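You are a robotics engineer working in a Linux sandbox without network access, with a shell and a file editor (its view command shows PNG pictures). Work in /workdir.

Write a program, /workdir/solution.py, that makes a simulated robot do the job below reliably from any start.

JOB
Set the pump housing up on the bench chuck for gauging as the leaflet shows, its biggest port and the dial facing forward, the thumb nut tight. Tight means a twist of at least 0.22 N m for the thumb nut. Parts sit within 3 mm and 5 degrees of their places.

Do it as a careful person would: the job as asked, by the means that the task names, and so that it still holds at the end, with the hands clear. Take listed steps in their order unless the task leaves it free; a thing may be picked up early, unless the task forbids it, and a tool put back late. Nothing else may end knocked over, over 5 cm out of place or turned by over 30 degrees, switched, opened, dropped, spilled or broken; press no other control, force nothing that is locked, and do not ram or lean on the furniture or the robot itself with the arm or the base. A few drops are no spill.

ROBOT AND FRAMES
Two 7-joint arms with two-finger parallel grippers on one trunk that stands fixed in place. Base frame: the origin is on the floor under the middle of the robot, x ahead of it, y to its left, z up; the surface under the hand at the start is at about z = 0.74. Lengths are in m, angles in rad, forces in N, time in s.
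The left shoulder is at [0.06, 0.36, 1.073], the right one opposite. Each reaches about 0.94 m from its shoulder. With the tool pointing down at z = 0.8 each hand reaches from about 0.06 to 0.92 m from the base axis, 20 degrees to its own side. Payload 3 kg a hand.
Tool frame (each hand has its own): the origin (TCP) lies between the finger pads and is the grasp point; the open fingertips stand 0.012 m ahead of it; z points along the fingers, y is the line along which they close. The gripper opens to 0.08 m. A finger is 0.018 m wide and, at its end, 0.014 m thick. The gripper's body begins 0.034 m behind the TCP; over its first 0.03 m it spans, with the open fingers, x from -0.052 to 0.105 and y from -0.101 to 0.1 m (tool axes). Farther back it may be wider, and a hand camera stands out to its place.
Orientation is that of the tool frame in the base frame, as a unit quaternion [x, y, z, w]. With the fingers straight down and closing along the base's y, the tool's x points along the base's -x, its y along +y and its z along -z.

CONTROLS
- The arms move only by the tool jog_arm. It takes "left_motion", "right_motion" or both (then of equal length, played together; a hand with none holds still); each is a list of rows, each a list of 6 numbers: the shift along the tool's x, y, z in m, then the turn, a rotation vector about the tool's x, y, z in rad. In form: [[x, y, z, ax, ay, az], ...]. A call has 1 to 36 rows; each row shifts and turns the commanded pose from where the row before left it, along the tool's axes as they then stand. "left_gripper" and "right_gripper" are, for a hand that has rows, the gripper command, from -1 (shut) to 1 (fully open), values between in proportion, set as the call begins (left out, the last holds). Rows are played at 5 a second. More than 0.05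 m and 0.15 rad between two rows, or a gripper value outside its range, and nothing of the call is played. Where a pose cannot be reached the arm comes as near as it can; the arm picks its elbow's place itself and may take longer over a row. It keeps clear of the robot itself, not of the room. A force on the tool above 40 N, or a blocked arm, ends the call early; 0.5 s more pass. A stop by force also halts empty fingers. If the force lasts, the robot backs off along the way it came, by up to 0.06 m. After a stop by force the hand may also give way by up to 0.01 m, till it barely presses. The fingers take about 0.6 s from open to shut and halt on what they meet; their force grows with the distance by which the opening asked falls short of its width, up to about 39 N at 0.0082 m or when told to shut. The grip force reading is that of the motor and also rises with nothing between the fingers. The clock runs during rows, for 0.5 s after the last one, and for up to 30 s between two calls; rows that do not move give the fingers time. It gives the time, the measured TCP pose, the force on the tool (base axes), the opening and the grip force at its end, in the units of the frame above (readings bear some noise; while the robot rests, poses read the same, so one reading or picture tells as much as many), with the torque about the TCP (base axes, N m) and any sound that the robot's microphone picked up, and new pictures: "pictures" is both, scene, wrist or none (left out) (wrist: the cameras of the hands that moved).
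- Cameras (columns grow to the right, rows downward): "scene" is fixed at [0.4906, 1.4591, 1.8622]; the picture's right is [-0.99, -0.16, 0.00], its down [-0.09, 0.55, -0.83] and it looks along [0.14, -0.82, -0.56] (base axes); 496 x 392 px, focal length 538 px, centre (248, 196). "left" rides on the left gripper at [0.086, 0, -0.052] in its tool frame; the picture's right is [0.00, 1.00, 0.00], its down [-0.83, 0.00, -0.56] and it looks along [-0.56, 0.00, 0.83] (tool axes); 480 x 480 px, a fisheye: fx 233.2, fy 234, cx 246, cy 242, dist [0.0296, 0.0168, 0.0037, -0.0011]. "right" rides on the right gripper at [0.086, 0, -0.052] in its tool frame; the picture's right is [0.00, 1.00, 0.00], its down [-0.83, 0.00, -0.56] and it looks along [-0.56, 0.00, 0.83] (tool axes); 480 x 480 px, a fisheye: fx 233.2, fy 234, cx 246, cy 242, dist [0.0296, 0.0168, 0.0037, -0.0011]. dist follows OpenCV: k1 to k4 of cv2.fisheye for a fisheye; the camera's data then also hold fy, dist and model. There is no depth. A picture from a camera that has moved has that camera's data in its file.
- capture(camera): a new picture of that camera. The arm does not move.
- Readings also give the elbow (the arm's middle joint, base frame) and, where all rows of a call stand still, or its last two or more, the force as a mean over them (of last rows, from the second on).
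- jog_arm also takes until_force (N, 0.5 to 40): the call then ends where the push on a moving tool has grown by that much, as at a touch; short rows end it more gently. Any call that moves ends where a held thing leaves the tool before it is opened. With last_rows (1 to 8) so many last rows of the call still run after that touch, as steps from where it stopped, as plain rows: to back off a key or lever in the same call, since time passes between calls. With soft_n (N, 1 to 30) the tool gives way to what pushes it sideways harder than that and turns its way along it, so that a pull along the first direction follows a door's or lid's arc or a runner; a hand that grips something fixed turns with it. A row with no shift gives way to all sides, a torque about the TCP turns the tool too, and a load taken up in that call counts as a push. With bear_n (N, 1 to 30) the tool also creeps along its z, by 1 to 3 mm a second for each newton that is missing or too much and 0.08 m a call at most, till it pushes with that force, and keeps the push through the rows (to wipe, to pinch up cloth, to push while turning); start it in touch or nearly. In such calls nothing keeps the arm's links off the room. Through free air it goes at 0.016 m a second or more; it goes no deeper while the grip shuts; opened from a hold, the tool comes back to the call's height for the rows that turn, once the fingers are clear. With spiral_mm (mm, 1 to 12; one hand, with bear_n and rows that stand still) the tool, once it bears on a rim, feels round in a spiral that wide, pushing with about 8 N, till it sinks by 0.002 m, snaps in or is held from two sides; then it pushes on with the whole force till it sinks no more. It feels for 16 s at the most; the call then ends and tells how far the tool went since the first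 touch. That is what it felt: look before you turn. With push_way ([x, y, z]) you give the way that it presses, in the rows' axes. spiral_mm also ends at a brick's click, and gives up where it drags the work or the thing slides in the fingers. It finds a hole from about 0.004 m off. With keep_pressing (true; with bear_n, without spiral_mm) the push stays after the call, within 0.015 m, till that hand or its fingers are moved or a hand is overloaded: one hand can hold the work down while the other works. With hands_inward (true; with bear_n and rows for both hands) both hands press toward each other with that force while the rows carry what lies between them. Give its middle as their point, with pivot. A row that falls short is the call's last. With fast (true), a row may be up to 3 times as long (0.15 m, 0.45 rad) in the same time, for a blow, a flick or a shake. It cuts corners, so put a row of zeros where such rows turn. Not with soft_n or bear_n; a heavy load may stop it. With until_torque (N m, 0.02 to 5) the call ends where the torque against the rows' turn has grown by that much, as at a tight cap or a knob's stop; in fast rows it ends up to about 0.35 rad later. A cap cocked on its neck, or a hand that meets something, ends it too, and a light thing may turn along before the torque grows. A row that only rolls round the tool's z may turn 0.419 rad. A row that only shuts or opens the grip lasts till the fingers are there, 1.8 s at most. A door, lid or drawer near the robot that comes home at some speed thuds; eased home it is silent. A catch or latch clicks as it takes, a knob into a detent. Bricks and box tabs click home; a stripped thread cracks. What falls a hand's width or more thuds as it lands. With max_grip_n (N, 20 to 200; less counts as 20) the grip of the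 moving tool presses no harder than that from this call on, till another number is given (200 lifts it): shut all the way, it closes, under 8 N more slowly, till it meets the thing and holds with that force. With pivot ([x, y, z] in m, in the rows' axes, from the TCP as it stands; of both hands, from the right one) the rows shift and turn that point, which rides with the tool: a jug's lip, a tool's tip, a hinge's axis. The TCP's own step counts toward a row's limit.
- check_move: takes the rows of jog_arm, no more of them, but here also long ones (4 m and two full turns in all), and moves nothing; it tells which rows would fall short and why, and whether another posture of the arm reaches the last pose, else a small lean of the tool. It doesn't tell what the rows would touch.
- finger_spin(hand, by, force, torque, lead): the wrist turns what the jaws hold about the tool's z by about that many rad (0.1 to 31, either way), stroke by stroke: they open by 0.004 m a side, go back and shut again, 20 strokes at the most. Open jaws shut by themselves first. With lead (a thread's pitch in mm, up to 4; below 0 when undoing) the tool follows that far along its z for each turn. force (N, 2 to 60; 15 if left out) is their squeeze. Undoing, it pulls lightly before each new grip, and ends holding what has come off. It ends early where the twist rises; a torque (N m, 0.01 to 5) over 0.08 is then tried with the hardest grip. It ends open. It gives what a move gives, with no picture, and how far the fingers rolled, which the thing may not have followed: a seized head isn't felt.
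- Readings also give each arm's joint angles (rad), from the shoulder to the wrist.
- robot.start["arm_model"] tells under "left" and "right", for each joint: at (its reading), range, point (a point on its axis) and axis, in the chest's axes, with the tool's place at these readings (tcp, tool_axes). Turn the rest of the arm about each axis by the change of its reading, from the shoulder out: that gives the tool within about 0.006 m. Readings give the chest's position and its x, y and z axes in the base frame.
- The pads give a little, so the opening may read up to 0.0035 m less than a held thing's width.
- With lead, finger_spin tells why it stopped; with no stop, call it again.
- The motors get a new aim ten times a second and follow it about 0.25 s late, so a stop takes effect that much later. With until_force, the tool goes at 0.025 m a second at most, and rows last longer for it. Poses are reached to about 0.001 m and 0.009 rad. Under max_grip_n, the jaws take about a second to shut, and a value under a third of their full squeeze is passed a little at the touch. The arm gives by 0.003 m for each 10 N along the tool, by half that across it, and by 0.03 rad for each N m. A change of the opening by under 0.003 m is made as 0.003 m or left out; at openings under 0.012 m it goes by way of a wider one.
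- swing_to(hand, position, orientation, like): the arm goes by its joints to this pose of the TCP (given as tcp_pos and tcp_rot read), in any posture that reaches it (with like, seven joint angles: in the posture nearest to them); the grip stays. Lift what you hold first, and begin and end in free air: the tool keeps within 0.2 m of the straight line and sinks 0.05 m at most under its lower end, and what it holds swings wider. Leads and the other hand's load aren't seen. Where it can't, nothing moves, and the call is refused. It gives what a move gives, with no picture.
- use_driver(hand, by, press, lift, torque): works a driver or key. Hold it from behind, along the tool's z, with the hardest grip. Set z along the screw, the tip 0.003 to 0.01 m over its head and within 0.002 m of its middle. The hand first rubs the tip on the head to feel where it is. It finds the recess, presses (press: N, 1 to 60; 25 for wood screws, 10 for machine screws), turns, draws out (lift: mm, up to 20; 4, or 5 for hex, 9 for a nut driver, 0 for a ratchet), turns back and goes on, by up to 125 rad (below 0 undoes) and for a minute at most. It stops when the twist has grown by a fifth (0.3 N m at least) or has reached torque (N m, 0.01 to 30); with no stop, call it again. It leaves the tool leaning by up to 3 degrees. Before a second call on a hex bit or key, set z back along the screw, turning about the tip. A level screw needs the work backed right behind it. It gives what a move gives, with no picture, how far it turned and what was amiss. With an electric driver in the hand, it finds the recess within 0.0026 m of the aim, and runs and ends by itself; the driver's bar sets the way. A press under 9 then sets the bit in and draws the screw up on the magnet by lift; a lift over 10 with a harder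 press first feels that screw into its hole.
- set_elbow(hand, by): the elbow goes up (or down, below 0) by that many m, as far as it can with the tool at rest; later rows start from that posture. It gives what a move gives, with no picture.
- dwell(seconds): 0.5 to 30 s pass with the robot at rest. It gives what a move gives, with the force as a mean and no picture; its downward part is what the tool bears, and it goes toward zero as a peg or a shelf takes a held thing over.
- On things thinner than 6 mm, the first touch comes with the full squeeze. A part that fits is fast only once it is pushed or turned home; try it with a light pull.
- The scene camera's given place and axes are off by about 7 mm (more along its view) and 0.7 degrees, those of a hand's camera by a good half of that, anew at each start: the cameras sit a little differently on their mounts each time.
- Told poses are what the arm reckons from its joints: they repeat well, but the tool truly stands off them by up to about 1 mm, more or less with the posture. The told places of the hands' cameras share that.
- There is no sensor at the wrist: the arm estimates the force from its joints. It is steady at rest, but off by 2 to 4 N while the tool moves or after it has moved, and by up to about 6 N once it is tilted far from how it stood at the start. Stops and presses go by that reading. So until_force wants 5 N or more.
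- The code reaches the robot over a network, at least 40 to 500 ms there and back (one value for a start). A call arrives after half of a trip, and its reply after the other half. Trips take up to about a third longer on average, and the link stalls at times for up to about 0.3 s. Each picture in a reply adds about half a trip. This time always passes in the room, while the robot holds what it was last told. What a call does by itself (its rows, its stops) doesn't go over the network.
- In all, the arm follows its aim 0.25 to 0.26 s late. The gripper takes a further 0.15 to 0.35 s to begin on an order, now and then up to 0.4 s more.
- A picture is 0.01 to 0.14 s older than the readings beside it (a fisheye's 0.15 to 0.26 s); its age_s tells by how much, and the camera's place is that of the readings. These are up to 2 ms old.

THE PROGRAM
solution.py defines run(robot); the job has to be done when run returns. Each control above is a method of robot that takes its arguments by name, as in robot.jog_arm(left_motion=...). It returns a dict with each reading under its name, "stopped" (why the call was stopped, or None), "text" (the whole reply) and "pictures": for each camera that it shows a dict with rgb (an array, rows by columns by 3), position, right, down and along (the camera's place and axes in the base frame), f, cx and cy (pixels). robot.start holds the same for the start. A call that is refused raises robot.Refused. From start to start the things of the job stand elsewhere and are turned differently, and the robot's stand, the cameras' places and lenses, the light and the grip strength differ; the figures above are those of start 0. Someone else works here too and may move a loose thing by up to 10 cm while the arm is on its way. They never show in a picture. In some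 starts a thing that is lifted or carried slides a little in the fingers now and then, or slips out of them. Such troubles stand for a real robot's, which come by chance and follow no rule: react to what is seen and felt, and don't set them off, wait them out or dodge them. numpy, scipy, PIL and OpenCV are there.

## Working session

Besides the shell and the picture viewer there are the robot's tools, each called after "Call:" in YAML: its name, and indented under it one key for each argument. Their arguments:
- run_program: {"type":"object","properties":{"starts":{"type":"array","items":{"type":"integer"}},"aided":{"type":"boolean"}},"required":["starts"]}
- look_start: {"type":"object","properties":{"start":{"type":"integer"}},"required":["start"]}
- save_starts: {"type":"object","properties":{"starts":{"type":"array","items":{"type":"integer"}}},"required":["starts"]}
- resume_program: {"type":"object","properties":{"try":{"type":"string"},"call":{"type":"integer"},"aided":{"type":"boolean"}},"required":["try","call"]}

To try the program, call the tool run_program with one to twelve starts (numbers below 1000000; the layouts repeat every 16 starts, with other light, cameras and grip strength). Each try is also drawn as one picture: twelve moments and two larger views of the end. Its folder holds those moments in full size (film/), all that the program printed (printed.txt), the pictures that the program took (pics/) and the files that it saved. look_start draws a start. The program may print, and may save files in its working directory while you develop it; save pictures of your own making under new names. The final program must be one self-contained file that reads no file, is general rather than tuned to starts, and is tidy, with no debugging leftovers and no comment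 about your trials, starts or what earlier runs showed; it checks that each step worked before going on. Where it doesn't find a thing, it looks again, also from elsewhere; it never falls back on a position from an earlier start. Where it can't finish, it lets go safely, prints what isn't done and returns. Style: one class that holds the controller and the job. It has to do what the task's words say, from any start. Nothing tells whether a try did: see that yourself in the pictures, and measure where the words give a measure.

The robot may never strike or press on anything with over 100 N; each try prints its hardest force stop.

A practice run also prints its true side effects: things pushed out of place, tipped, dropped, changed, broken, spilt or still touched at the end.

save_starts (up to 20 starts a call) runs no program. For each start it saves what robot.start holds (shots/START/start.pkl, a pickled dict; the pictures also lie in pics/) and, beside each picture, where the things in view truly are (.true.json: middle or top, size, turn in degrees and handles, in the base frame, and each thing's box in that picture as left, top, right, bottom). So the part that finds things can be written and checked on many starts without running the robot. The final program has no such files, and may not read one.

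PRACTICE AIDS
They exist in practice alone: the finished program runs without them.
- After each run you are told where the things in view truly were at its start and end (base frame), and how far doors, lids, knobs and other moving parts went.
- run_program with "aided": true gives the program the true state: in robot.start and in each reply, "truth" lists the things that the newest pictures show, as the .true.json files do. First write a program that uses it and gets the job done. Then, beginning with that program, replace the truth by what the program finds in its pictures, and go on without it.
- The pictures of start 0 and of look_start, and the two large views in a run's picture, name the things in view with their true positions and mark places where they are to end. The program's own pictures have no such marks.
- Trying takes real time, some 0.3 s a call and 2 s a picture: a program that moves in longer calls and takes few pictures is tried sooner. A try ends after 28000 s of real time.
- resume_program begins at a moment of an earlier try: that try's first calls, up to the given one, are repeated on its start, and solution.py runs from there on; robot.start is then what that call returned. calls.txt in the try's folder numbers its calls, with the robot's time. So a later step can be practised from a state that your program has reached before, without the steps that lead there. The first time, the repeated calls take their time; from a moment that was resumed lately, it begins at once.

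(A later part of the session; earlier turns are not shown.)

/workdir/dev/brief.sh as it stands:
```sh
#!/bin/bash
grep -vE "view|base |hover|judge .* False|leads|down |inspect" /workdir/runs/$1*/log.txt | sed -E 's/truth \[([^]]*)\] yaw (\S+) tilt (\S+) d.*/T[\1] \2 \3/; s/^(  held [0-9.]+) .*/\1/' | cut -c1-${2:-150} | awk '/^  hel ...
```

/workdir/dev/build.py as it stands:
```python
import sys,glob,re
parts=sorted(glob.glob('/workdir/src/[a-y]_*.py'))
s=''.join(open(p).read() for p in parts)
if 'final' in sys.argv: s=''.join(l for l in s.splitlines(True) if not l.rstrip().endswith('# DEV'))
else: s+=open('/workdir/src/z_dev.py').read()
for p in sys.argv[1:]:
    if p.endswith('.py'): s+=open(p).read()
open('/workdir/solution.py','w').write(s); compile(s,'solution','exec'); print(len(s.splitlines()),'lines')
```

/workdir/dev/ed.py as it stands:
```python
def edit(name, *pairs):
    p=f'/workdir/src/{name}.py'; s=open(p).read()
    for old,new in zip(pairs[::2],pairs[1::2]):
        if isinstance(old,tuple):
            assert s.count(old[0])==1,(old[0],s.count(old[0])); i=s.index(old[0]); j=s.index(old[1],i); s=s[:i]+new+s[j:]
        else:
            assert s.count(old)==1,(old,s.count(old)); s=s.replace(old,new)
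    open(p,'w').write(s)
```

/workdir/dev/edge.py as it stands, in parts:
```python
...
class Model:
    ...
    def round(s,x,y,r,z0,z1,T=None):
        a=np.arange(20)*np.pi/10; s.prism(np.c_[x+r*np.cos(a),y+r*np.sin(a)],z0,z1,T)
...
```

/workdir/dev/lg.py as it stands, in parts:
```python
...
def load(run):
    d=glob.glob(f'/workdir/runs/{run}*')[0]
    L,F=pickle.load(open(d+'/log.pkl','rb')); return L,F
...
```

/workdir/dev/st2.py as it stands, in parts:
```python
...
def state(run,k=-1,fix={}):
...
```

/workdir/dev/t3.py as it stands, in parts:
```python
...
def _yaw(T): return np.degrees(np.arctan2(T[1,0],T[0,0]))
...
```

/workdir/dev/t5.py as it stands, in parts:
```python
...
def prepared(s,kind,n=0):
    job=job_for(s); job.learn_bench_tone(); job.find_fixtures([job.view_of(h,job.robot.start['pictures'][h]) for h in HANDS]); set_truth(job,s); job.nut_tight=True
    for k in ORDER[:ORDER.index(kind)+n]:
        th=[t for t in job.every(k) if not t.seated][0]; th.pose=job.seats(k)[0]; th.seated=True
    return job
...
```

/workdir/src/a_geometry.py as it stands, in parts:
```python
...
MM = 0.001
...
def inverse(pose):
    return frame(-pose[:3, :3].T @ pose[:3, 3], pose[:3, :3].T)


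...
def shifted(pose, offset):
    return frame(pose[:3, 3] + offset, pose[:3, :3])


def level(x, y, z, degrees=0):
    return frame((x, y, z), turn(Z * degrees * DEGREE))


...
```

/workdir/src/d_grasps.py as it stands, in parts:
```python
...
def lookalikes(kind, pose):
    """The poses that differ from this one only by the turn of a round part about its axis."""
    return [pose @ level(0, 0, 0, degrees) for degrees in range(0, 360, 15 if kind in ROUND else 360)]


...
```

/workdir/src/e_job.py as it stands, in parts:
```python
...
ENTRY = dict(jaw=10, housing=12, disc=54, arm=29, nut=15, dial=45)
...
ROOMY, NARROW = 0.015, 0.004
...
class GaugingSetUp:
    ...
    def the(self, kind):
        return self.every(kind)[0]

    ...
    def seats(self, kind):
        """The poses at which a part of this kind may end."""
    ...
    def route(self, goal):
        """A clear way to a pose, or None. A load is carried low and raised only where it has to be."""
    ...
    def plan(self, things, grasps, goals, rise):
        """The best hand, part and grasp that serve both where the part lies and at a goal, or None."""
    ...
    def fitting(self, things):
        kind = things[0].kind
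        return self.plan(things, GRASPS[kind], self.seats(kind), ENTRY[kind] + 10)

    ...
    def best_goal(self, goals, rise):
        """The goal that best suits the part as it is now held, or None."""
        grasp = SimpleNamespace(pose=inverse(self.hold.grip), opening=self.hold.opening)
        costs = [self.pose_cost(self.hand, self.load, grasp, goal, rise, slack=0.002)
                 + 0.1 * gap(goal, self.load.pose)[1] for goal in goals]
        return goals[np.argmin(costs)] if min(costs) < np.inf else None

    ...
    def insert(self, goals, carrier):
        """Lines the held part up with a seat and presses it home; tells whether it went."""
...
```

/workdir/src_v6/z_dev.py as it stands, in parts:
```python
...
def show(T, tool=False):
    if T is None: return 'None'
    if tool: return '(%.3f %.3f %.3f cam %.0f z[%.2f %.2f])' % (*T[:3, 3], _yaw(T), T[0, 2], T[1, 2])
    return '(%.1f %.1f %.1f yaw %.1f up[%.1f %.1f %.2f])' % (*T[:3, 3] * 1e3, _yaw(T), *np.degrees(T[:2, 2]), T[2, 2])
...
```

```bash
cd /workdir; dev/brief.sh 039_start105 170 | head -70
```

```text
  found nut 0.69 (831.3 -212.2 768.0 yaw -180.0 up[0.0 -0.0 -1.00]) T[0.832, -0.212, 0.754] -153.0 180
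  LOST nut fallen False
SETBACK the fingers cannot get at the thumb nut t 677.2
  found nut 0.7 (831.9 -212.4 767.4 yaw -180.0 up[0.1 0.0 -1.00]) T[0.832, -0.212, 0.754] -153.0 180
  LOST nut fallen False
SETBACK the fingers cannot get at the thumb nut t 693.8
  found nut 0.71 (831.9 -212.4 767.4 yaw 180.0 up[0.1 0.0 -1.00]) T[0.832, -0.212, 0.754] -153.0 180
PLAN dial right False 6.39 pick (0.850 -0.266 0.830 cam 174 z[0.54 0.58]) place (0.669 -0.234 0.757 cam -90 z[0.00 -0.71]) t 710.9
  ... a0.78 a0.83
 gripped 56.1 43.8 [0.06 -0.14 0.26 | -0.1 0.3 0.1]
  ... 0.83 0.81 0.81
  released 0.72 0.0 (668.6 -240.6 750.9 yaw 128.9 up[-28.9 49.4 0.00])
  released 0.72 0.71 (668.6 -240.6 750.9 yaw 10.1 up[-28.8 49.5 -0.00])
  released 0.73 0.71 (668.5 -240.6 750.9 yaw 53.1 up[-28.8 49.5 0.00])
PLAN nut right False 3.63 pick (0.830 -0.212 0.759 cam 180 z[0.34 -0.00]) place (0.800 -0.456 0.764 cam -90 z[-0.00 -0.74]) t 767.1
  ... a0.66 a0.62
 gripped 32.2 43.9 [0.07 -0.21 -0.58 | 0.0 0.0 0.0]
   slid 0.43 -> 0.55 [5.35 -0.42 -1.36 | 0.1 8.3 0.1]
  ... 0.55
   slid 0.26 -> 0.42 [-5.77 -0.88 3.23 | -1.8 1.1 0.5]
   slid 0.42 -> 0.51 [-6.91 -1.11 3.86 | -1.7 0.4 0.7]
  ... 0.51 0.46
  released 0.1 0.0 (796.5 -446.0 755.6 yaw -80.9 up[8.8 -56.6 -0.00])
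  released 0.18 0.13 (798.6 -443.8 762.7 yaw -86.4 up[7.5 -56.2 -0.14])
  released 0.23 0.22 (797.0 -444.1 762.9 yaw -87.2 up[7.4 -56.4 -0.12])
  LOST nut fallen True
  found nut 0.65 (800.8 -425.5 749.0 yaw 99.6 up[8.6 -51.0 0.43]) T[0.803, -0.438, 0.756] 10.0 63
PLAN nut right False 1.14 pick (0.804 -0.447 0.764 cam -80 z[-0.07 0.41]) place (0.800 -0.456 0.765 cam -90 z[-0.00 -0.64]) t 827.6
  ... a0.61 a0.43
 gripped 32.4 44.0 [-0.37 0.31 -0.33 | -0.1 0.4 0.2]
  ... 0.46
   slid 0.27 -> 0.5 [-5.08 -0.21 -1.11 | 0.1 -6.3 0.1]
  ... 0.5 0.48
  released 0.48 0.0 (800.2 -467.2 739.1 yaw 90.1 up[-0.0 0.0 1.00])
  released 0.73 0.59 (800.1 -466.8 738.9 yaw 89.9 up[-0.0 -0.0 1.00])
  released 0.73 0.72 (800.0 -466.5 739.4 yaw 89.9 up[0.0 -0.0 1.00])
PLAN nut right True 0.39 pick (0.800 -0.467 0.760 cam -90 z[-0.00 0.00]) place (0.760 -0.077 1.000 cam 180 z[-0.00 0.00]) t 875.4
  ... a0.57 a0.62
 gripped 32.4 44.3 [0.29 0.42 -0.19 | 0.0 0.1 -0.1]
  ... 0.61 0.49 0.49
  press {} [-0.75 0.69 6.97 | -0.2 -0.2 -0.0] [-3.3, -0.1, 10.2]
  spin 18.675 [0.7596, -0.0761, 1.004] 973.5
  spin 15.708 [0.7607, -0.0762, 1.001] 1040.3
   stopped: the twist at the wrist rose to the torque asked for
  spin 3.648 [0.7597, -0.077, 0.9999] 1077.8
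  released 0.71 0.0 (760.2 -78.5 978.5 yaw 90.0 up[-0.5 2.4 1.00])
  judge nut True [-0.17 -1.05 -0.35 | -2.5 -0.6 0.0] T[0.76, -0.077, 0.993] -36.0 0
PLAN dial right True 2.86 pick (0.666 -0.236 0.757 cam -60 z[0.32 -0.55]) place (0.754 0.020 1.018 cam 180 z[0.77 -0.00]) t 1079.4
  ... a0.61 a0.68
 gripped 56.1 44.1 [-0.06 0.34 -0.63 | -0.1 -0.0 -0.1]
  ... 0.72 0.73
   slid 0.74 -> 0.87 [0.64 -0.16 1.21 | 2.6 2.8 -2.8]
  ... 0.87 0.88
  press {} [0.18 -0.15 0.30 | 0.1 -0.3 -0.2] [-0.1, -2.3, 7.7]
  released 0.87 0.0 (761.3 19.6 1012.8 yaw 0.1 up[0.3 0.2 1.00])
  judge dial True [0.82 0.07 -0.34 | -0.2 0.2 0.1] T[0.76, 0.02, 0.991] -90.0 0
```

```bash
cd /workdir/dev; export OMP_NUM_THREADS=1; cat t9.py; grep -A12 "^PLAN nut" ../runs/029_start95/log.txt | grep PLAN | cut -c1-150
```

```text
from t3 import *
# offline: carrying routes for the regular plans
for s in range(16):
    job=job_for(s); job.learn_bench_tone(); job.find_fixtures([job.view_of(h,job.robot.start['pictures'][h]) for h in HANDS]); set_truth(job,s); line_=''; t0=time.time()
    for kind in ORDER:
        plan,direct=job.choose(kind); job.hand=plan.hand; th=plan.thing
        if direct:
            rise=55 if kind=='dial' else 25
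            tool=shifted(plan.start@plan.grasp.pose,Z*rise*MM); job.load=th; job.hold=SimpleNamespace(grip=inverse(plan.grasp.pose))
            job.tool=lambda h=None:tool; job.opening=lambda h=None:plan.grasp.width
            goal=shifted(plan.goal,Z*(ENTRY[kind]+12)*MM)@plan.grasp.pose
            old=job.crossing(tool,goal); new=job.route(goal)
            def st(P):
                P=np.array([tool]+P)[:,:3,3]; d=np.linalg.norm(np.diff(P,axis=0),axis=1); return d.sum(),P[:,2].max(),d[P[1:,2]<tool[2,3]+0.005].sum()
            a,b=st(old) if old else (0,0,0),st(new) if new else (0,0,0)
            line_+=' | %s %.0f>%.0f low%.0f dz%.0f'%(kind[:3],a[0]*100,b[0]*100,b[2]*100,(b[1]-a[1])*100)
            job.load=None; del job.tool,job.opening
        th.pose=plan.goal if direct else job.seats(kind)[0]; th.seated=True
    print(s,line_,'%.0fs'%(time.time()-t0),flush=True)
PLAN nut right True 0.56 pick (0.628 -0.282 0.761 cam -180 z[0.00 0.00]) place (0.760 -0.077 1.000 cam -180 z[-0.00 0.00]) t 376.0
PLAN nut right False 2.08 pick (0.689 -0.259 0.756 cam 7 z[-0.94 -0.12]) place (0.680 -0.265 0.765 cam 90 z[0.00 0.71]) t 443.3
PLAN nut right True 0.39 pick (0.679 -0.259 0.760 cam -90 z[-0.00 0.00]) place (0.760 -0.077 1.000 cam -180 z[-0.00 0.00]) t 498.0
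```

```bash
cd /workdir/dev; export OMP_NUM_THREADS=1; cat > t21.py <<'EOF'
from t5 import *
def routed(job,th,plan):
    job.hand=plan.hand; tool=shifted(plan.start@plan.grasp.pose,Z*0.025); job.load=th; job.hold=SimpleNamespace(grip=inverse(plan.grasp.pose))
    job.tool=lambda h=None:tool; job.opening=lambda h=None:plan.grasp.width
    goal=shifted(plan.goal,Z*(ENTRY[th.kind]+12)*MM)@plan.grasp.pose; t0=time.time()
    P=np.array([tool]+job.route(goal))[:,:3,3]; job.load=None; del job.tool,job.opening
    d=np.linalg.norm(np.diff(P,axis=0),axis=1)
    return '%s>%s len %.2f top %.3f over0.95 %.2f rise at %s %.1fs'%(show(tool,True),show(goal,True)[11:20],d.sum(),P[:,2].max(),d[P[1:,2]>0.95].sum(),P[np.argmax(P[:,2]>0.9),:2].round(2),time.time()-t0)
if __name__=='__main__':
  for s in range(16):
    job=prepared(s,'nut'); th=job.the('nut'); job.hand='right'
    if s==15: print(s,routed(job,th,job.fitting([th]))); th.pose=level(0.679,-0.259,0.74)
    print(s,routed(job,th,job.fitting([th])),flush=True)
EOF
python3 t21.py
```

```text
0 (0.67 -0.36 cam 160 z[0.00 0.00])> cam 180  len 0.58 top 1.048 over0.95 0.28 rise at [ 0.72 -0.21] 0.1s
1 (0.58 -0.32 cam -166 z[0.00 0.00])> cam 180  len 0.59 top 1.048 over0.95 0.26 rise at [ 0.69 -0.17] 0.1s
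2 (0.70 -0.36 cam 167 z[0.00 0.00])> cam 180  len 0.57 top 1.048 over0.95 0.38 rise at [ 0.71 -0.31] 0.1s
3 (0.57 -0.25 cam -143 z[0.00 0.00])> cam 180  len 0.54 top 1.048 over0.95 0.25 rise at [ 0.67 -0.15] 0.1s
4 (0.68 -0.36 cam -123 z[0.00 0.00])> cam 0 z[ len 0.57 top 1.048 over0.95 0.35 rise at [ 0.7  -0.28] 0.1s
5 (0.62 -0.20 cam -164 z[0.00 0.00])> cam 180  len 0.47 top 1.048 over0.95 0.25 rise at [ 0.67 -0.15] 0.1s
6 (0.74 -0.36 cam -111 z[0.00 0.00])> cam 180  len 0.56 top 1.048 over0.95 0.40 rise at [ 0.74 -0.33] 0.1s
7 (0.57 -0.31 cam -148 z[0.00 0.00])> cam 180  len 0.58 top 1.048 over0.95 0.26 rise at [ 0.69 -0.17] 0.1s
8 (0.69 -0.30 cam -104 z[0.00 0.00])> cam 0 z[ len 0.52 top 1.048 over0.95 0.37 rise at [ 0.69 -0.3 ] 0.1s
9 (0.61 -0.34 cam -163 z[0.00 0.00])> cam 180  len 0.58 top 1.048 over0.95 0.28 rise at [ 0.69 -0.2 ] 0.1s
10 (0.65 -0.25 cam -173 z[0.00 0.00])> cam 180  len 0.49 top 1.048 over0.95 0.28 rise at [ 0.69 -0.19] 0.1s
11 (0.62 -0.22 cam -168 z[0.00 0.00])> cam 180  len 0.48 top 1.048 over0.95 0.25 rise at [ 0.68 -0.16] 0.1s
12 (0.60 -0.21 cam -151 z[0.00 0.00])> cam 180  len 0.49 top 1.048 over0.95 0.25 rise at [ 0.67 -0.15] 0.1s
13 (0.67 -0.20 cam 100 z[0.00 0.00])> cam 180  len 0.44 top 1.048 over0.95 0.28 rise at [ 0.67 -0.19] 0.1s
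14 (0.72 -0.24 cam 118 z[0.00 0.00])> cam 180  len 0.45 top 1.048 over0.95 0.27 rise at [ 0.73 -0.21] 0.1s
15 (0.63 -0.28 cam -162 z[0.00 0.00])> cam 180  len 0.53 top 1.048 over0.95 0.26 rise at [ 0.69 -0.18] 0.1s
15 (0.68 -0.26 cam 180 z[0.00 0.00])> cam 180  len 0.48 top 1.048 over0.95 0.29 rise at [ 0.7  -0.21] 0.1s
```

```bash
cd /workdir/dev; export OMP_NUM_THREADS=1; cat > t22.py <<'EOF'
from t21 import *
job=prepared(15,'nut'); th=job.the('nut'); th.pose=level(0.679,-0.259,0.74); job.hand='right'; p=job.fitting([th])
def cam(P,deg): return min(lookalikes('nut',P),key=lambda Q:abs((t3._yaw(Q@p.grasp.pose)-deg+180)%360-180))
import t3
for a,b in ((-90,180),(-90,-90),(-90,0),(90,180),(-45,180),(180,-90)):
    p.start,p.goal=cam(th.pose,a),cam(p.goal,b); print(routed(job,th,p))
EOF
python3 t22.py; cat > /tmp/e.py <<'EOF'
import sys; sys.path.insert(0,'/workdir/dev')
from ed import edit
edit('e_job',
("        for count in range(len(low), -1, -1):\n", "        \"\"\"The lowest clear way up"),
"""        for clearance, headroom in ((ROOMY, 0.05), (ROOMY, 0.35), (NARROW - self.slack, 0.35)):
            for count in range(len(low), -1, -1):
                onward = self.crossing([start, *low][count], goal, clearance, headroom)
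                if onward:
                    return low[:count] + onward
        return None

    def crossing(self, start, goal, clearance, headroom):
""", "np.arange(0, 0.36, 0.02))", "np.arange(0, headroom, 0.02))")
EOF
python3 /tmp/e.py; echo; python3 t22.py
```

```text
(0.68 -0.26 cam -90 z[0.00 0.00])> cam 180  len 0.48 top 1.048 over0.95 0.23 rise at [ 0.72 -0.16] 0.1s
(0.68 -0.26 cam -90 z[0.00 0.00])> cam -90  len 0.48 top 1.048 over0.95 0.24 rise at [ 0.72 -0.17] 0.1s
(0.68 -0.26 cam -90 z[0.00 0.00])> cam -0 z len 0.48 top 1.048 over0.95 0.28 rise at [ 0.7 -0.2] 0.4s
(0.68 -0.26 cam 90 z[0.00 0.00])> cam 180  len 0.48 top 1.048 over0.95 0.28 rise at [ 0.7 -0.2] 0.1s
(0.68 -0.26 cam -45 z[0.00 0.00])> cam 180  len 0.48 top 1.048 over0.95 0.23 rise at [ 0.72 -0.16] 0.2s
(0.68 -0.26 cam 180 z[0.00 0.00])> cam -90  len 0.48 top 1.048 over0.95 0.23 rise at [ 0.72 -0.16] 0.1s

(0.68 -0.26 cam -90 z[0.00 0.00])> cam 180  len 0.48 top 1.048 over0.95 0.23 rise at [ 0.72 -0.16] 0.1s
(0.68 -0.26 cam -90 z[0.00 0.00])> cam -90  len 0.48 top 1.048 over0.95 0.24 rise at [ 0.72 -0.17] 0.1s
(0.68 -0.26 cam -90 z[0.00 0.00])> cam -0 z len 0.48 top 1.048 over0.95 0.28 rise at [ 0.7 -0.2] 0.2s
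(0.68 -0.26 cam 90 z[0.00 0.00])> cam 180  len 0.48 top 1.048 over0.95 0.28 rise at [ 0.7 -0.2] 0.1s
(0.68 -0.26 cam -45 z[0.00 0.00])> cam 180  len 0.48 top 1.048 over0.95 0.23 rise at [ 0.72 -0.16] 0.2s
(0.68 -0.26 cam 180 z[0.00 0.00])> cam -90  len 0.48 top 1.048 over0.95 0.23 rise at [ 0.72 -0.16] 0.1s
```

```bash
cd /workdir/dev; export OMP_NUM_THREADS=1; grep -n -A14 "t 498.0" ../runs/029_start95/log.txt | cut -c1-120 | tail -9; cat > t23.py <<'EOF'
from t21 import *
L,F=load('029_start95'); k=max(i for i,e in enumerate(L) if e['t']<522 and e['tool'][2,3]<0.8); job=state('029_start95',k); th=job.the('nut'); job.nut_tight=False
P=[f[2] for f in F if f[0]==k and f[1]=='nut'][-1]; th.pose=P; tool=L[k]['tool']; job.load=th; job.hold=SimpleNamespace(grip=inverse(tool)@P,opening=47)
job.tool=lambda h=None:tool; job.opening=lambda h=None:32.4
g=job.best_goal(job.seats('nut'),27); goal=shifted(g,Z*0.027)@inverse(job.hold.grip); print(k,show(tool,True),show(goal,True),goal[2,3])
R=np.array(job.route(goal))[:,:3,3]; print(R[:,2].max(),R[np.argmax(R[:,2]>0.9)])
EOF
python3 t23.py
```

```text
253-      view 78 call 235
254-  held 0.61 [0.07 0.33 -0.20 | -0.0 0.3 -0.0] 33.3
255-   SOUND heard thud
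256-   stopped: stopped in row 20 (right hand): the held thing left the tool; the commanded pose is now the measured
257-  LOST nut fallen True
258-   SOUND heard thud
259-SETBACK the thumb nut slipped out of the fingers t 521.3
260-      view 79 call 240
261-   leads nut 
78 (0.68 -0.26 cam -90 z[0.01 -0.00]) (0.76 -0.08 cam -90 z[0.01 0.01]) 1.025782139346044
1.045782139346044 [ 0.714 -0.179  0.904]
```

```bash
cd /workdir; python3 dev/build.py final; awk 'length>120' solution.py; python3 -m pyflakes solution.py 2>&1 | head; python3 dev/build.py; cat dev/sum.sh
```

```text
1763 lines
python3.13: No module named pyflakes
1840 lines
#!/bin/bash
# brief anomalies of runs
for d in /workdir/runs/$1*; do echo "== $(basename $d)"; grep -E "SETBACK|failed|stopped|Traceback|Error|SOUND|SWUNG" $d/log.txt | grep -vE "rose to the torque|sank and bears|held thing left" | cut -c1-${2:-150}
python3 - $d <<'P'
import sys,re
t=open(sys.argv[1]+'/log.txt').read()
f=lambda p:[float(x) for x in re.findall(p,t)]
print('  min approach',min(f(r'approach ([\d.]+)'),default=0),'held',min(f(r'held ([\d.]+)'),default=0),'released',min(f(r'released ([\d.]+)'),default=0),'found',min(f(r'found \w+ ([\d.]+)'),default=0),'grip',max(f(r'gripped [\d.]+ ([\d.]+)'),default=0),'base',[(k,float(s)) for k,s in re.findall(r'base (\w+) ([\d.]+)',t) if float(s)<0.45],'spins',t.count(' spin '),'insp',re.findall(r'inspect (\w+ [\d.]+)',t))
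P
done
```

Call:
run_program:
  starts: [212,213,214,215,216,217,218,219,220,221,222,223]
  aided: false

```text
start 212: the program ran to its end; ended at 576 s after 206 calls; force stops 0; side effects: none; picture: runs/040_start212/film.png
truly, at the start (base frame, m): top jaw middle [0.583, 0.169, 0.754], turned -114.0 degrees; top jaw middle [0.684, 0.181, 0.754], turned -81.0 degrees; top jaw middle [0.761, 0.201, 0.754], turned -49.0 degrees; pump housing middle [0.707, 0.355, 0.784], turned -99.0 degrees; setting disc middle [0.611, -0.107, 0.775], turned -126.0 degrees; gauge arm middle [0.702, -0.245, 0.747], turned -109.0 degrees; dial gauge middle [0.828, -0.217, 0.802], turned -83.0 degrees; thumb nut middle [0.681, -0.358, 0.754], turned -123.0 degrees; gauge rest middle [0.829, -0.216, 0.765], turned -83.0 degrees
truly, at the end (base frame, m): top jaw middle [0.775, -0.006, 0.827], turned -60.0 degrees; top jaw middle [0.775, 0.046, 0.827], turned 60.0 degrees; top jaw middle [0.73, 0.02, 0.827], turned 180.0 degrees; pump housing middle [0.758, 0.019, 0.874], turned -103.0 degrees; setting disc middle [0.761, 0.019, 0.899], turned 25.0 degrees; gauge arm middle [0.76, -0.029, 0.972], turned -90.0 degrees; dial gauge middle [0.76, 0.02, 0.991], turned -90.0 degrees; thumb nut middle [0.76, -0.077, 0.993], turned -150.0 degrees
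Setback: the gauge arm slipped out of the fingers.
The set-up is complete.
real s 986 cpu 65 views 67

start 213: the program ran to its end; ended at 638 s after 199 calls; force stops 0; side effects: none; picture: runs/040_start213/film.png
truly, at the start (base frame, m): top jaw middle [0.624, 0.223, 0.754], turned -98.0 degrees; top jaw middle [0.694, 0.147, 0.754], turned -87.0 degrees; top jaw middle [0.71, 0.222, 0.754], turned -51.0 degrees; pump housing middle [0.832, 0.374, 0.784], turned -55.0 degrees; setting disc middle [0.597, -0.113, 0.775], turned -72.0 degrees; gauge arm middle [0.779, -0.231, 0.747], turned -101.0 degrees; dial gauge middle [0.856, -0.3, 0.802], turned -83.0 degrees; thumb nut middle [0.618, -0.196, 0.754], turned -89.0 degrees
truly, at the end (base frame, m): top jaw middle [0.775, 0.046, 0.827], turned 60.0 degrees; top jaw middle [0.775, -0.006, 0.827], turned -60.0 degrees; top jaw middle [0.73, 0.02, 0.827], turned -180.0 degrees; pump housing middle [0.757, 0.02, 0.874], turned -102.0 degrees; setting disc middle [0.76, 0.021, 0.899], turned 109.0 degrees; gauge arm middle [0.76, -0.029, 0.972], turned -90.0 degrees; dial gauge middle [0.759, 0.02, 0.991], turned -90.0 degrees; thumb nut middle [0.76, -0.077, 0.993], turned -115.0 degrees
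The set-up is complete.
real s 1025 cpu 62 views 65

start 214: the program ran to its end; ended at 607 s after 230 calls; force stops 0; side effects: none; picture: runs/040_start214/film.png
truly, at the start (base frame, m): top jaw middle [0.607, 0.191, 0.754], turned -85.0 degrees; top jaw middle [0.657, 0.231, 0.754], turned -108.0 degrees; top jaw middle [0.779, 0.153, 0.754], turned -88.0 degrees; pump housing middle [0.809, 0.391, 0.784], turned -81.0 degrees; setting disc middle [0.637, -0.133, 0.775], turned -109.0 degrees; gauge arm middle [0.729, -0.242, 0.747], turned -75.0 degrees; dial gauge middle [0.824, -0.288, 0.802], turned -74.0 degrees; thumb nut middle [0.742, -0.356, 0.754], turned -96.0 degrees
truly, at the end (base frame, m): top jaw middle [0.73, 0.02, 0.827], turned -179.0 degrees; top jaw middle [0.775, 0.046, 0.827], turned 59.0 degrees; top jaw middle [0.775, -0.006, 0.827], turned -59.0 degrees; pump housing middle [0.757, 0.02, 0.874], turned -102.0 degrees; setting disc middle [0.76, 0.02, 0.899], turned 130.0 degrees; gauge arm middle [0.76, -0.029, 0.972], turned -90.0 degrees; dial gauge middle [0.759, 0.02, 0.991], turned -90.0 degrees; thumb nut middle [0.76, -0.077, 0.993], turned -122.0 degrees
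Setback: the fingers cannot get at the top jaw.
The set-up is complete.
real s 1018 cpu 70 views 74

start 215: the program ran to its end; ended at 618 s after 218 calls; force stops 0; side effects: none; picture: runs/040_start215/film.png
truly, at the start (base frame, m): top jaw middle [0.631, 0.084, 0.754], turned -111.0 degrees; top jaw middle [0.71, 0.156, 0.754], turned -79.0 degrees; top jaw middle [0.663, 0.238, 0.754], turned -65.0 degrees; pump housing middle [0.742, 0.357, 0.784], turned -89.0 degrees; setting disc middle [0.602, -0.125, 0.775], turned -83.0 degrees; gauge arm middle [0.713, -0.256, 0.747], turned -71.0 degrees; dial gauge middle [0.839, -0.254, 0.802], turned -124.0 degrees; thumb nut middle [0.568, -0.311, 0.754], turned -73.0 degrees
truly, at the end (base frame, m): top jaw middle [0.775, -0.006, 0.827], turned -60.0 degrees; top jaw middle [0.775, 0.046, 0.827], turned 61.0 degrees; top jaw middle [0.73, 0.02, 0.827], turned 180.0 degrees; pump housing middle [0.758, 0.02, 0.874], turned -103.0 degrees; setting disc middle [0.76, 0.02, 0.899], turned 128.0 degrees; gauge arm middle [0.76, -0.029, 0.972], turned -90.0 degrees; dial gauge middle [0.76, 0.02, 0.991], turned -90.0 degrees; thumb nut middle [0.76, -0.077, 0.993], turned -96.0 degrees
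The set-up is complete.
real s 999 cpu 67 views 71

start 216: the program ran to its end; ended at 537 s after 211 calls; force stops 0; side effects: none; picture: runs/040_start216/film.png
truly, at the start (base frame, m): top jaw middle [0.559, 0.214, 0.754], turned -67.0 degrees; top jaw middle [0.551, 0.127, 0.754], turned -98.0 degrees; top jaw middle [0.667, 0.231, 0.754], turned -69.0 degrees; pump housing middle [0.766, 0.37, 0.784], turned -106.0 degrees; setting disc middle [0.617, -0.054, 0.775], turned -98.0 degrees; gauge arm middle [0.662, -0.198, 0.747], turned -119.0 degrees; dial gauge middle [0.81, -0.248, 0.802], turned -55.0 degrees; thumb nut middle [0.686, -0.3, 0.754], turned -104.0 degrees
truly, at the end (base frame, m): top jaw middle [0.775, -0.006, 0.827], turned -60.0 degrees; top jaw middle [0.73, 0.02, 0.827], turned -180.0 degrees; top jaw middle [0.775, 0.046, 0.827], turned 61.0 degrees; pump housing middle [0.758, 0.02, 0.874], turned -102.0 degrees; setting disc middle [0.761, 0.02, 0.899], turned -98.0 degrees; gauge arm middle [0.76, -0.029, 0.972], turned -91.0 degrees; dial gauge middle [0.76, 0.02, 0.991], turned -90.0 degrees; thumb nut middle [0.76, -0.077, 0.993], turned -130.0 degrees
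Setback: something has been moved.
The set-up is complete.
real s 937 cpu 65 views 70

start 217: the program ran to its end; ended at 596 s after 219 calls; force stops 0; side effects: none; picture: runs/040_start217/film.png
truly, at the start (base frame, m): top jaw middle [0.569, 0.142, 0.754], turned -117.0 degrees; top jaw middle [0.632, 0.142, 0.754], turned -116.0 degrees; top jaw middle [0.804, 0.2, 0.754], turned -115.0 degrees; pump housing middle [0.836, 0.338, 0.784], turned -87.0 degrees; setting disc middle [0.615, -0.105, 0.775], turned -114.0 degrees; gauge arm middle [0.772, -0.272, 0.747], turned -96.0 degrees; dial gauge middle [0.854, -0.26, 0.802], turned -69.0 degrees; thumb nut middle [0.608, -0.337, 0.754], turned -88.0 degrees
truly, at the end (base frame, m): top jaw middle [0.775, -0.006, 0.827], turned -59.0 degrees; top jaw middle [0.775, 0.046, 0.827], turned 60.0 degrees; top jaw middle [0.73, 0.02, 0.827], turned 180.0 degrees; pump housing middle [0.758, 0.02, 0.874], turned -103.0 degrees; setting disc middle [0.761, 0.021, 0.899], turned 2.0 degrees; gauge arm middle [0.76, -0.029, 0.972], turned -90.0 degrees; dial gauge middle [0.76, 0.02, 0.991], turned -90.0 degrees; thumb nut middle [0.76, -0.077, 0.993], turned -117.0 degrees
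Setback: the setting disc slipped out of the fingers.
The set-up is complete.
real s 1033 cpu 66 views 70

start 218: the program ran to its end; ended at 649 s after 238 calls; force stops 0; side effects: none; picture: runs/040_start218/film.png
truly, at the start (base frame, m): top jaw middle [0.574, 0.099, 0.754], turned -63.0 degrees; top jaw middle [0.663, 0.255, 0.754], turned -99.0 degrees; top jaw middle [0.695, 0.183, 0.754], turned -65.0 degrees; pump housing middle [0.841, 0.376, 0.784], turned -70.0 degrees; setting disc middle [0.623, -0.096, 0.775], turned -76.0 degrees; gauge arm middle [0.725, -0.266, 0.747], turned -88.0 degrees; dial gauge middle [0.823, -0.165, 0.802], turned -76.0 degrees; thumb nut middle [0.651, -0.252, 0.754], turned -98.0 degrees; gauge rest middle [0.824, -0.165, 0.765], turned -76.0 degrees
truly, at the end (base frame, m): top jaw middle [0.73, 0.02, 0.827], turned -180.0 degrees; top jaw middle [0.775, 0.046, 0.827], turned 60.0 degrees; top jaw middle [0.775, -0.006, 0.827], turned -60.0 degrees; pump housing middle [0.757, 0.019, 0.874], turned -102.0 degrees; setting disc middle [0.76, 0.02, 0.899], turned 48.0 degrees; gauge arm middle [0.76, -0.029, 0.972], turned -90.0 degrees; dial gauge middle [0.759, 0.02, 0.991], turned -90.0 degrees; thumb nut middle [0.76, -0.077, 0.993], turned -122.0 degrees
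The set-up is complete.
real s 1093 cpu 72 views 77

start 219: the program ran to its end; ended at 645 s after 225 calls; force stops 0; side effects: none; picture: runs/040_start219/film.png
truly, at the start (base frame, m): top jaw middle [0.601, 0.202, 0.754], turned -111.0 degrees; top jaw middle [0.695, 0.138, 0.754], turned -115.0 degrees; top jaw middle [0.766, 0.19, 0.754], turned -100.0 degrees; pump housing middle [0.765, 0.403, 0.784], turned -101.0 degrees; setting disc middle [0.634, -0.117, 0.775], turned -68.0 degrees; gauge arm middle [0.743, -0.25, 0.747], turned -59.0 degrees; dial gauge middle [0.838, -0.167, 0.802], turned -82.0 degrees; thumb nut middle [0.623, -0.224, 0.754], turned -93.0 degrees
truly, at the end (base frame, m): top jaw middle [0.775, 0.046, 0.827], turned 60.0 degrees; top jaw middle [0.73, 0.02, 0.827], turned -180.0 degrees; top jaw middle [0.775, -0.006, 0.827], turned -60.0 degrees; pump housing middle [0.757, 0.02, 0.874], turned -102.0 degrees; setting disc middle [0.76, 0.02, 0.899], turned 172.0 degrees; gauge arm middle [0.76, -0.029, 0.972], turned -90.0 degrees; dial gauge middle [0.76, 0.02, 0.991], turned -90.0 degrees; thumb nut middle [0.76, -0.077, 0.993], turned -118.0 degrees
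The set-up is complete.
real s 1087 cpu 70 views 73

start 220: the program ran to its end; ended at 672 s after 254 calls; force stops 0; side effects: none; picture: runs/040_start220/film.png
truly, at the start (base frame, m): top jaw middle [0.58, 0.199, 0.754], turned -76.0 degrees; top jaw middle [0.554, 0.102, 0.754], turned -107.0 degrees; top jaw middle [0.855, 0.225, 0.754], turned -101.0 degrees; pump housing middle [0.748, 0.391, 0.784], turned -43.0 degrees; setting disc middle [0.591, -0.087, 0.775], turned -71.0 degrees; gauge arm middle [0.712, -0.215, 0.747], turned -56.0 degrees; dial gauge middle [0.845, -0.292, 0.802], turned -73.0 degrees; thumb nut middle [0.6, -0.211, 0.754], turned -76.0 degrees; gauge rest middle [0.845, -0.292, 0.765], turned -73.0 degrees
truly, at the end (base frame, m): top jaw middle [0.73, 0.02, 0.827], turned -180.0 degrees; top jaw middle [0.775, 0.046, 0.827], turned 61.0 degrees; top jaw middle [0.775, -0.006, 0.827], turned -61.0 degrees; pump housing middle [0.757, 0.02, 0.874], turned -102.0 degrees; setting disc middle [0.76, 0.02, 0.899], turned 78.0 degrees; gauge arm middle [0.76, -0.029, 0.972], turned -90.0 degrees; dial gauge middle [0.76, 0.02, 0.991], turned -90.0 degrees; thumb nut middle [0.76, -0.077, 0.993], turned -101.0 degrees
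The set-up is complete.
real s 1149 cpu 68 views 81

start 221: the program ran to its end; ended at 589 s after 210 calls; force stops 0; side effects: none; picture: runs/040_start221/film.png
truly, at the start (base frame, m): top jaw middle [0.601, 0.142, 0.754], turned -105.0 degrees; top jaw middle [0.662, 0.134, 0.754], turned -79.0 degrees; top jaw middle [0.744, 0.14, 0.754], turned -95.0 degrees; pump housing middle [0.747, 0.359, 0.784], turned -69.0 degrees; setting disc middle [0.612, -0.055, 0.775], turned -92.0 degrees; gauge arm middle [0.746, -0.19, 0.747], turned -85.0 degrees; dial gauge middle [0.826, -0.243, 0.802], turned -94.0 degrees; thumb nut middle [0.665, -0.198, 0.754], turned -80.0 degrees
truly, at the end (base frame, m): top jaw middle [0.775, 0.046, 0.827], turned 60.0 degrees; top jaw middle [0.775, -0.006, 0.827], turned -60.0 degrees; top jaw middle [0.73, 0.02, 0.827], turned -180.0 degrees; pump housing middle [0.758, 0.02, 0.874], turned -102.0 degrees; setting disc middle [0.76, 0.021, 0.899], turned 148.0 degrees; gauge arm middle [0.761, -0.181, 0.753], turned -86.0 degrees; dial gauge middle [0.826, -0.243, 0.802], turned -94.0 degrees; thumb nut middle [0.665, -0.198, 0.754], turned -80.0 degrees
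Setback: the top jaw slipped out of the fingers.
Setback: the gauge arm slipped out of the fingers.
Setback: the fingers cannot get at the gauge arm.
Setback: the fingers cannot get at the gauge arm.
Setback: the fingers cannot get at the gauge arm.
Setback: the fingers cannot get at the gauge arm.
Setback: the fingers cannot get at the gauge arm.
Setback: the fingers cannot get at the gauge arm.
Setback: the fingers cannot get at the gauge arm.
Setback: the fingers cannot get at the gauge arm.
Setback: the fingers cannot get at the gauge arm.
Setback: the fingers cannot get at the gauge arm.
Setback: the fingers cannot get at the gauge arm.
Setback: the fingers cannot get at the gauge arm.
Stopped: the gauge arm could not be fitted.
Not in place: gauge arm, dial gauge, thumb nut.
real s 1005 cpu 173 views 76

start 222: the program ran to its end; ended at 649 s after 236 calls; force stops 0; side effects: none; picture: runs/040_start222/film.png
truly, at the start (base frame, m): top jaw middle [0.699, 0.14, 0.754], turned -86.0 degrees; top jaw middle [0.809, 0.244, 0.754], turned -68.0 degrees; top jaw middle [0.815, 0.145, 0.754], turned -83.0 degrees; pump housing middle [0.719, 0.388, 0.784], turned -109.0 degrees; setting disc middle [0.605, -0.097, 0.775], turned -91.0 degrees; gauge arm middle [0.634, -0.208, 0.747], turned -52.0 degrees; dial gauge middle [0.83, -0.306, 0.802], turned -68.0 degrees; thumb nut middle [0.721, -0.242, 0.754], turned -62.0 degrees
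truly, at the end (base frame, m): top jaw middle [0.775, -0.006, 0.827], turned -60.0 degrees; top jaw middle [0.775, 0.046, 0.827], turned 60.0 degrees; top jaw middle [0.73, 0.02, 0.827], turned -180.0 degrees; pump housing middle [0.758, 0.019, 0.874], turned -102.0 degrees; setting disc middle [0.761, 0.02, 0.899], turned 137.0 degrees; gauge arm middle [0.76, -0.029, 0.972], turned -91.0 degrees; dial gauge middle [0.761, 0.02, 0.991], turned -90.0 degrees; thumb nut middle [0.76, -0.077, 0.993], turned -85.0 degrees
Setback: the pump housing slipped out of the fingers.
The set-up is complete.
real s 1109 cpu 87 views 76

start 223: the program ran to its end; ended at 653 s after 227 calls; force stops 0; side effects: none; picture: runs/040_start223/film.png
truly, at the start (base frame, m): top jaw middle [0.614, 0.252, 0.754], turned -53.0 degrees; top jaw middle [0.637, 0.103, 0.754], turned -114.0 degrees; top jaw middle [0.702, 0.277, 0.754], turned -94.0 degrees; pump housing middle [0.681, 0.389, 0.784], turned -84.0 degrees; setting disc middle [0.596, -0.136, 0.775], turned -121.0 degrees; gauge arm middle [0.755, -0.189, 0.747], turned -100.0 degrees; dial gauge middle [0.843, -0.262, 0.802], turned -104.0 degrees; thumb nut middle [0.628, -0.282, 0.754], turned -87.0 degrees
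truly, at the end (base frame, m): top jaw middle [0.73, 0.02, 0.827], turned 180.0 degrees; top jaw middle [0.775, -0.006, 0.827], turned -60.0 degrees; top jaw middle [0.775, 0.046, 0.827], turned 60.0 degrees; pump housing middle [0.757, 0.02, 0.874], turned -103.0 degrees; setting disc middle [0.76, 0.02, 0.899], turned 104.0 degrees; gauge arm middle [0.76, -0.029, 0.972], turned -90.0 degrees; dial gauge middle [0.759, 0.02, 0.991], turned -90.0 degrees; thumb nut middle [0.76, -0.077, 0.993], turned -110.0 degrees
The set-up is complete.
real s 1072 cpu 68 views 75
```

```bash
cd /workdir; ls; ls dev; wc -l src/*; cat dev/brief.sh; cat dev/sum.sh
```

```text
dev
pics
runs
shots
solution.py
src
src_v1
src_v2
src_v3
src_v4
src_v5
src_v6
start0
b1.py
b2.py
b3.py
base.py
brief.sh
build.py
cam.py
col.py
dial.pkl
e1.py
e2.py
e3.py
e4.py
e5.py
ed.py
edge.py
found0.pkl
found16.pkl
g1.py
g2.py
g3.py
g4.py
g5.py
g6.py
hous.pkl
jt.py
lg.py
m1.py
m2.py
m3.py
m4.py
m5.py
m6.py
mkres.py
mkres2.py
nut201.pkl
o1.txt
o2.txt
o3.txt
p1.py
p2.py
p3.py
p4.py
p5.py
p6.py
p7.py
p8.py
par.pkl
par2.pkl
pf.py
slips.py
solution_v6.py
st.py
st2.py
sum.sh
sv.py
t1.py
t10.py
t11.py
t12.py
t13.py
t14.py
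t15.py
t16.py
t17.py
t18.py
t19.py
t2.py
t20.py
t21.py
t22.py
t23.py
t3.py
t4.py
t5.py
t6.py
t7.py
t8.py
t9.py
v1.py
v2.py
v3.py
v4.py
v5.py
v6.py
v7.py
x_go.py
x_lay.py
x_nut.py
x_res.py
x_show.py
x_show2.py
  179 src/a_geometry.py
  148 src/b_models.py
  331 src/c_vision.py
  127 src/d_grasps.py
 1004 src/e_job.py
   51 src/z_dev.py
 1840 total
#!/bin/bash
grep -vE "view|base |hover|judge .* False|leads|down |inspect" /workdir/runs/$1*/log.txt | sed -E 's/truth \[([^]]*)\] yaw (\S+) tilt (\S+) d.*/T[\1] \2 \3/; s/^(  held [0-9.]+) .*/\1/' | cut -c1-${2:-150} | awk '/^  held/{h=h" "$2; next} /^ approach/{h=h" a"$2; next} {if(h!=""){print "  ..."h; h=""}; print}'
#!/bin/bash
# brief anomalies of runs
for d in /workdir/runs/$1*; do echo "== $(basename $d)"; grep -E "SETBACK|failed|stopped|Traceback|Error|SOUND|SWUNG" $d/log.txt | grep -vE "rose to the torque|sank and bears|held thing left" | cut -c1-${2:-150}
python3 - $d <<'P'
import sys,re
t=open(sys.argv[1]+'/log.txt').read()
f=lambda p:[float(x) for x in re.findall(p,t)]
print('  min approach',min(f(r'approach ([\d.]+)'),default=0),'held',min(f(r'held ([\d.]+)'),default=0),'released',min(f(r'released ([\d.]+)'),default=0),'found',min(f(r'found \w+ ([\d.]+)'),default=0),'grip',max(f(r'gripped [\d.]+ ([\d.]+)'),default=0),'base',[(k,float(s)) for k,s in re.findall(r'base (\w+) ([\d.]+)',t) if float(s)<0.45],'spins',t.count(' spin '),'insp',re.findall(r'inspect (\w+ [\d.]+)',t))
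P
done
```

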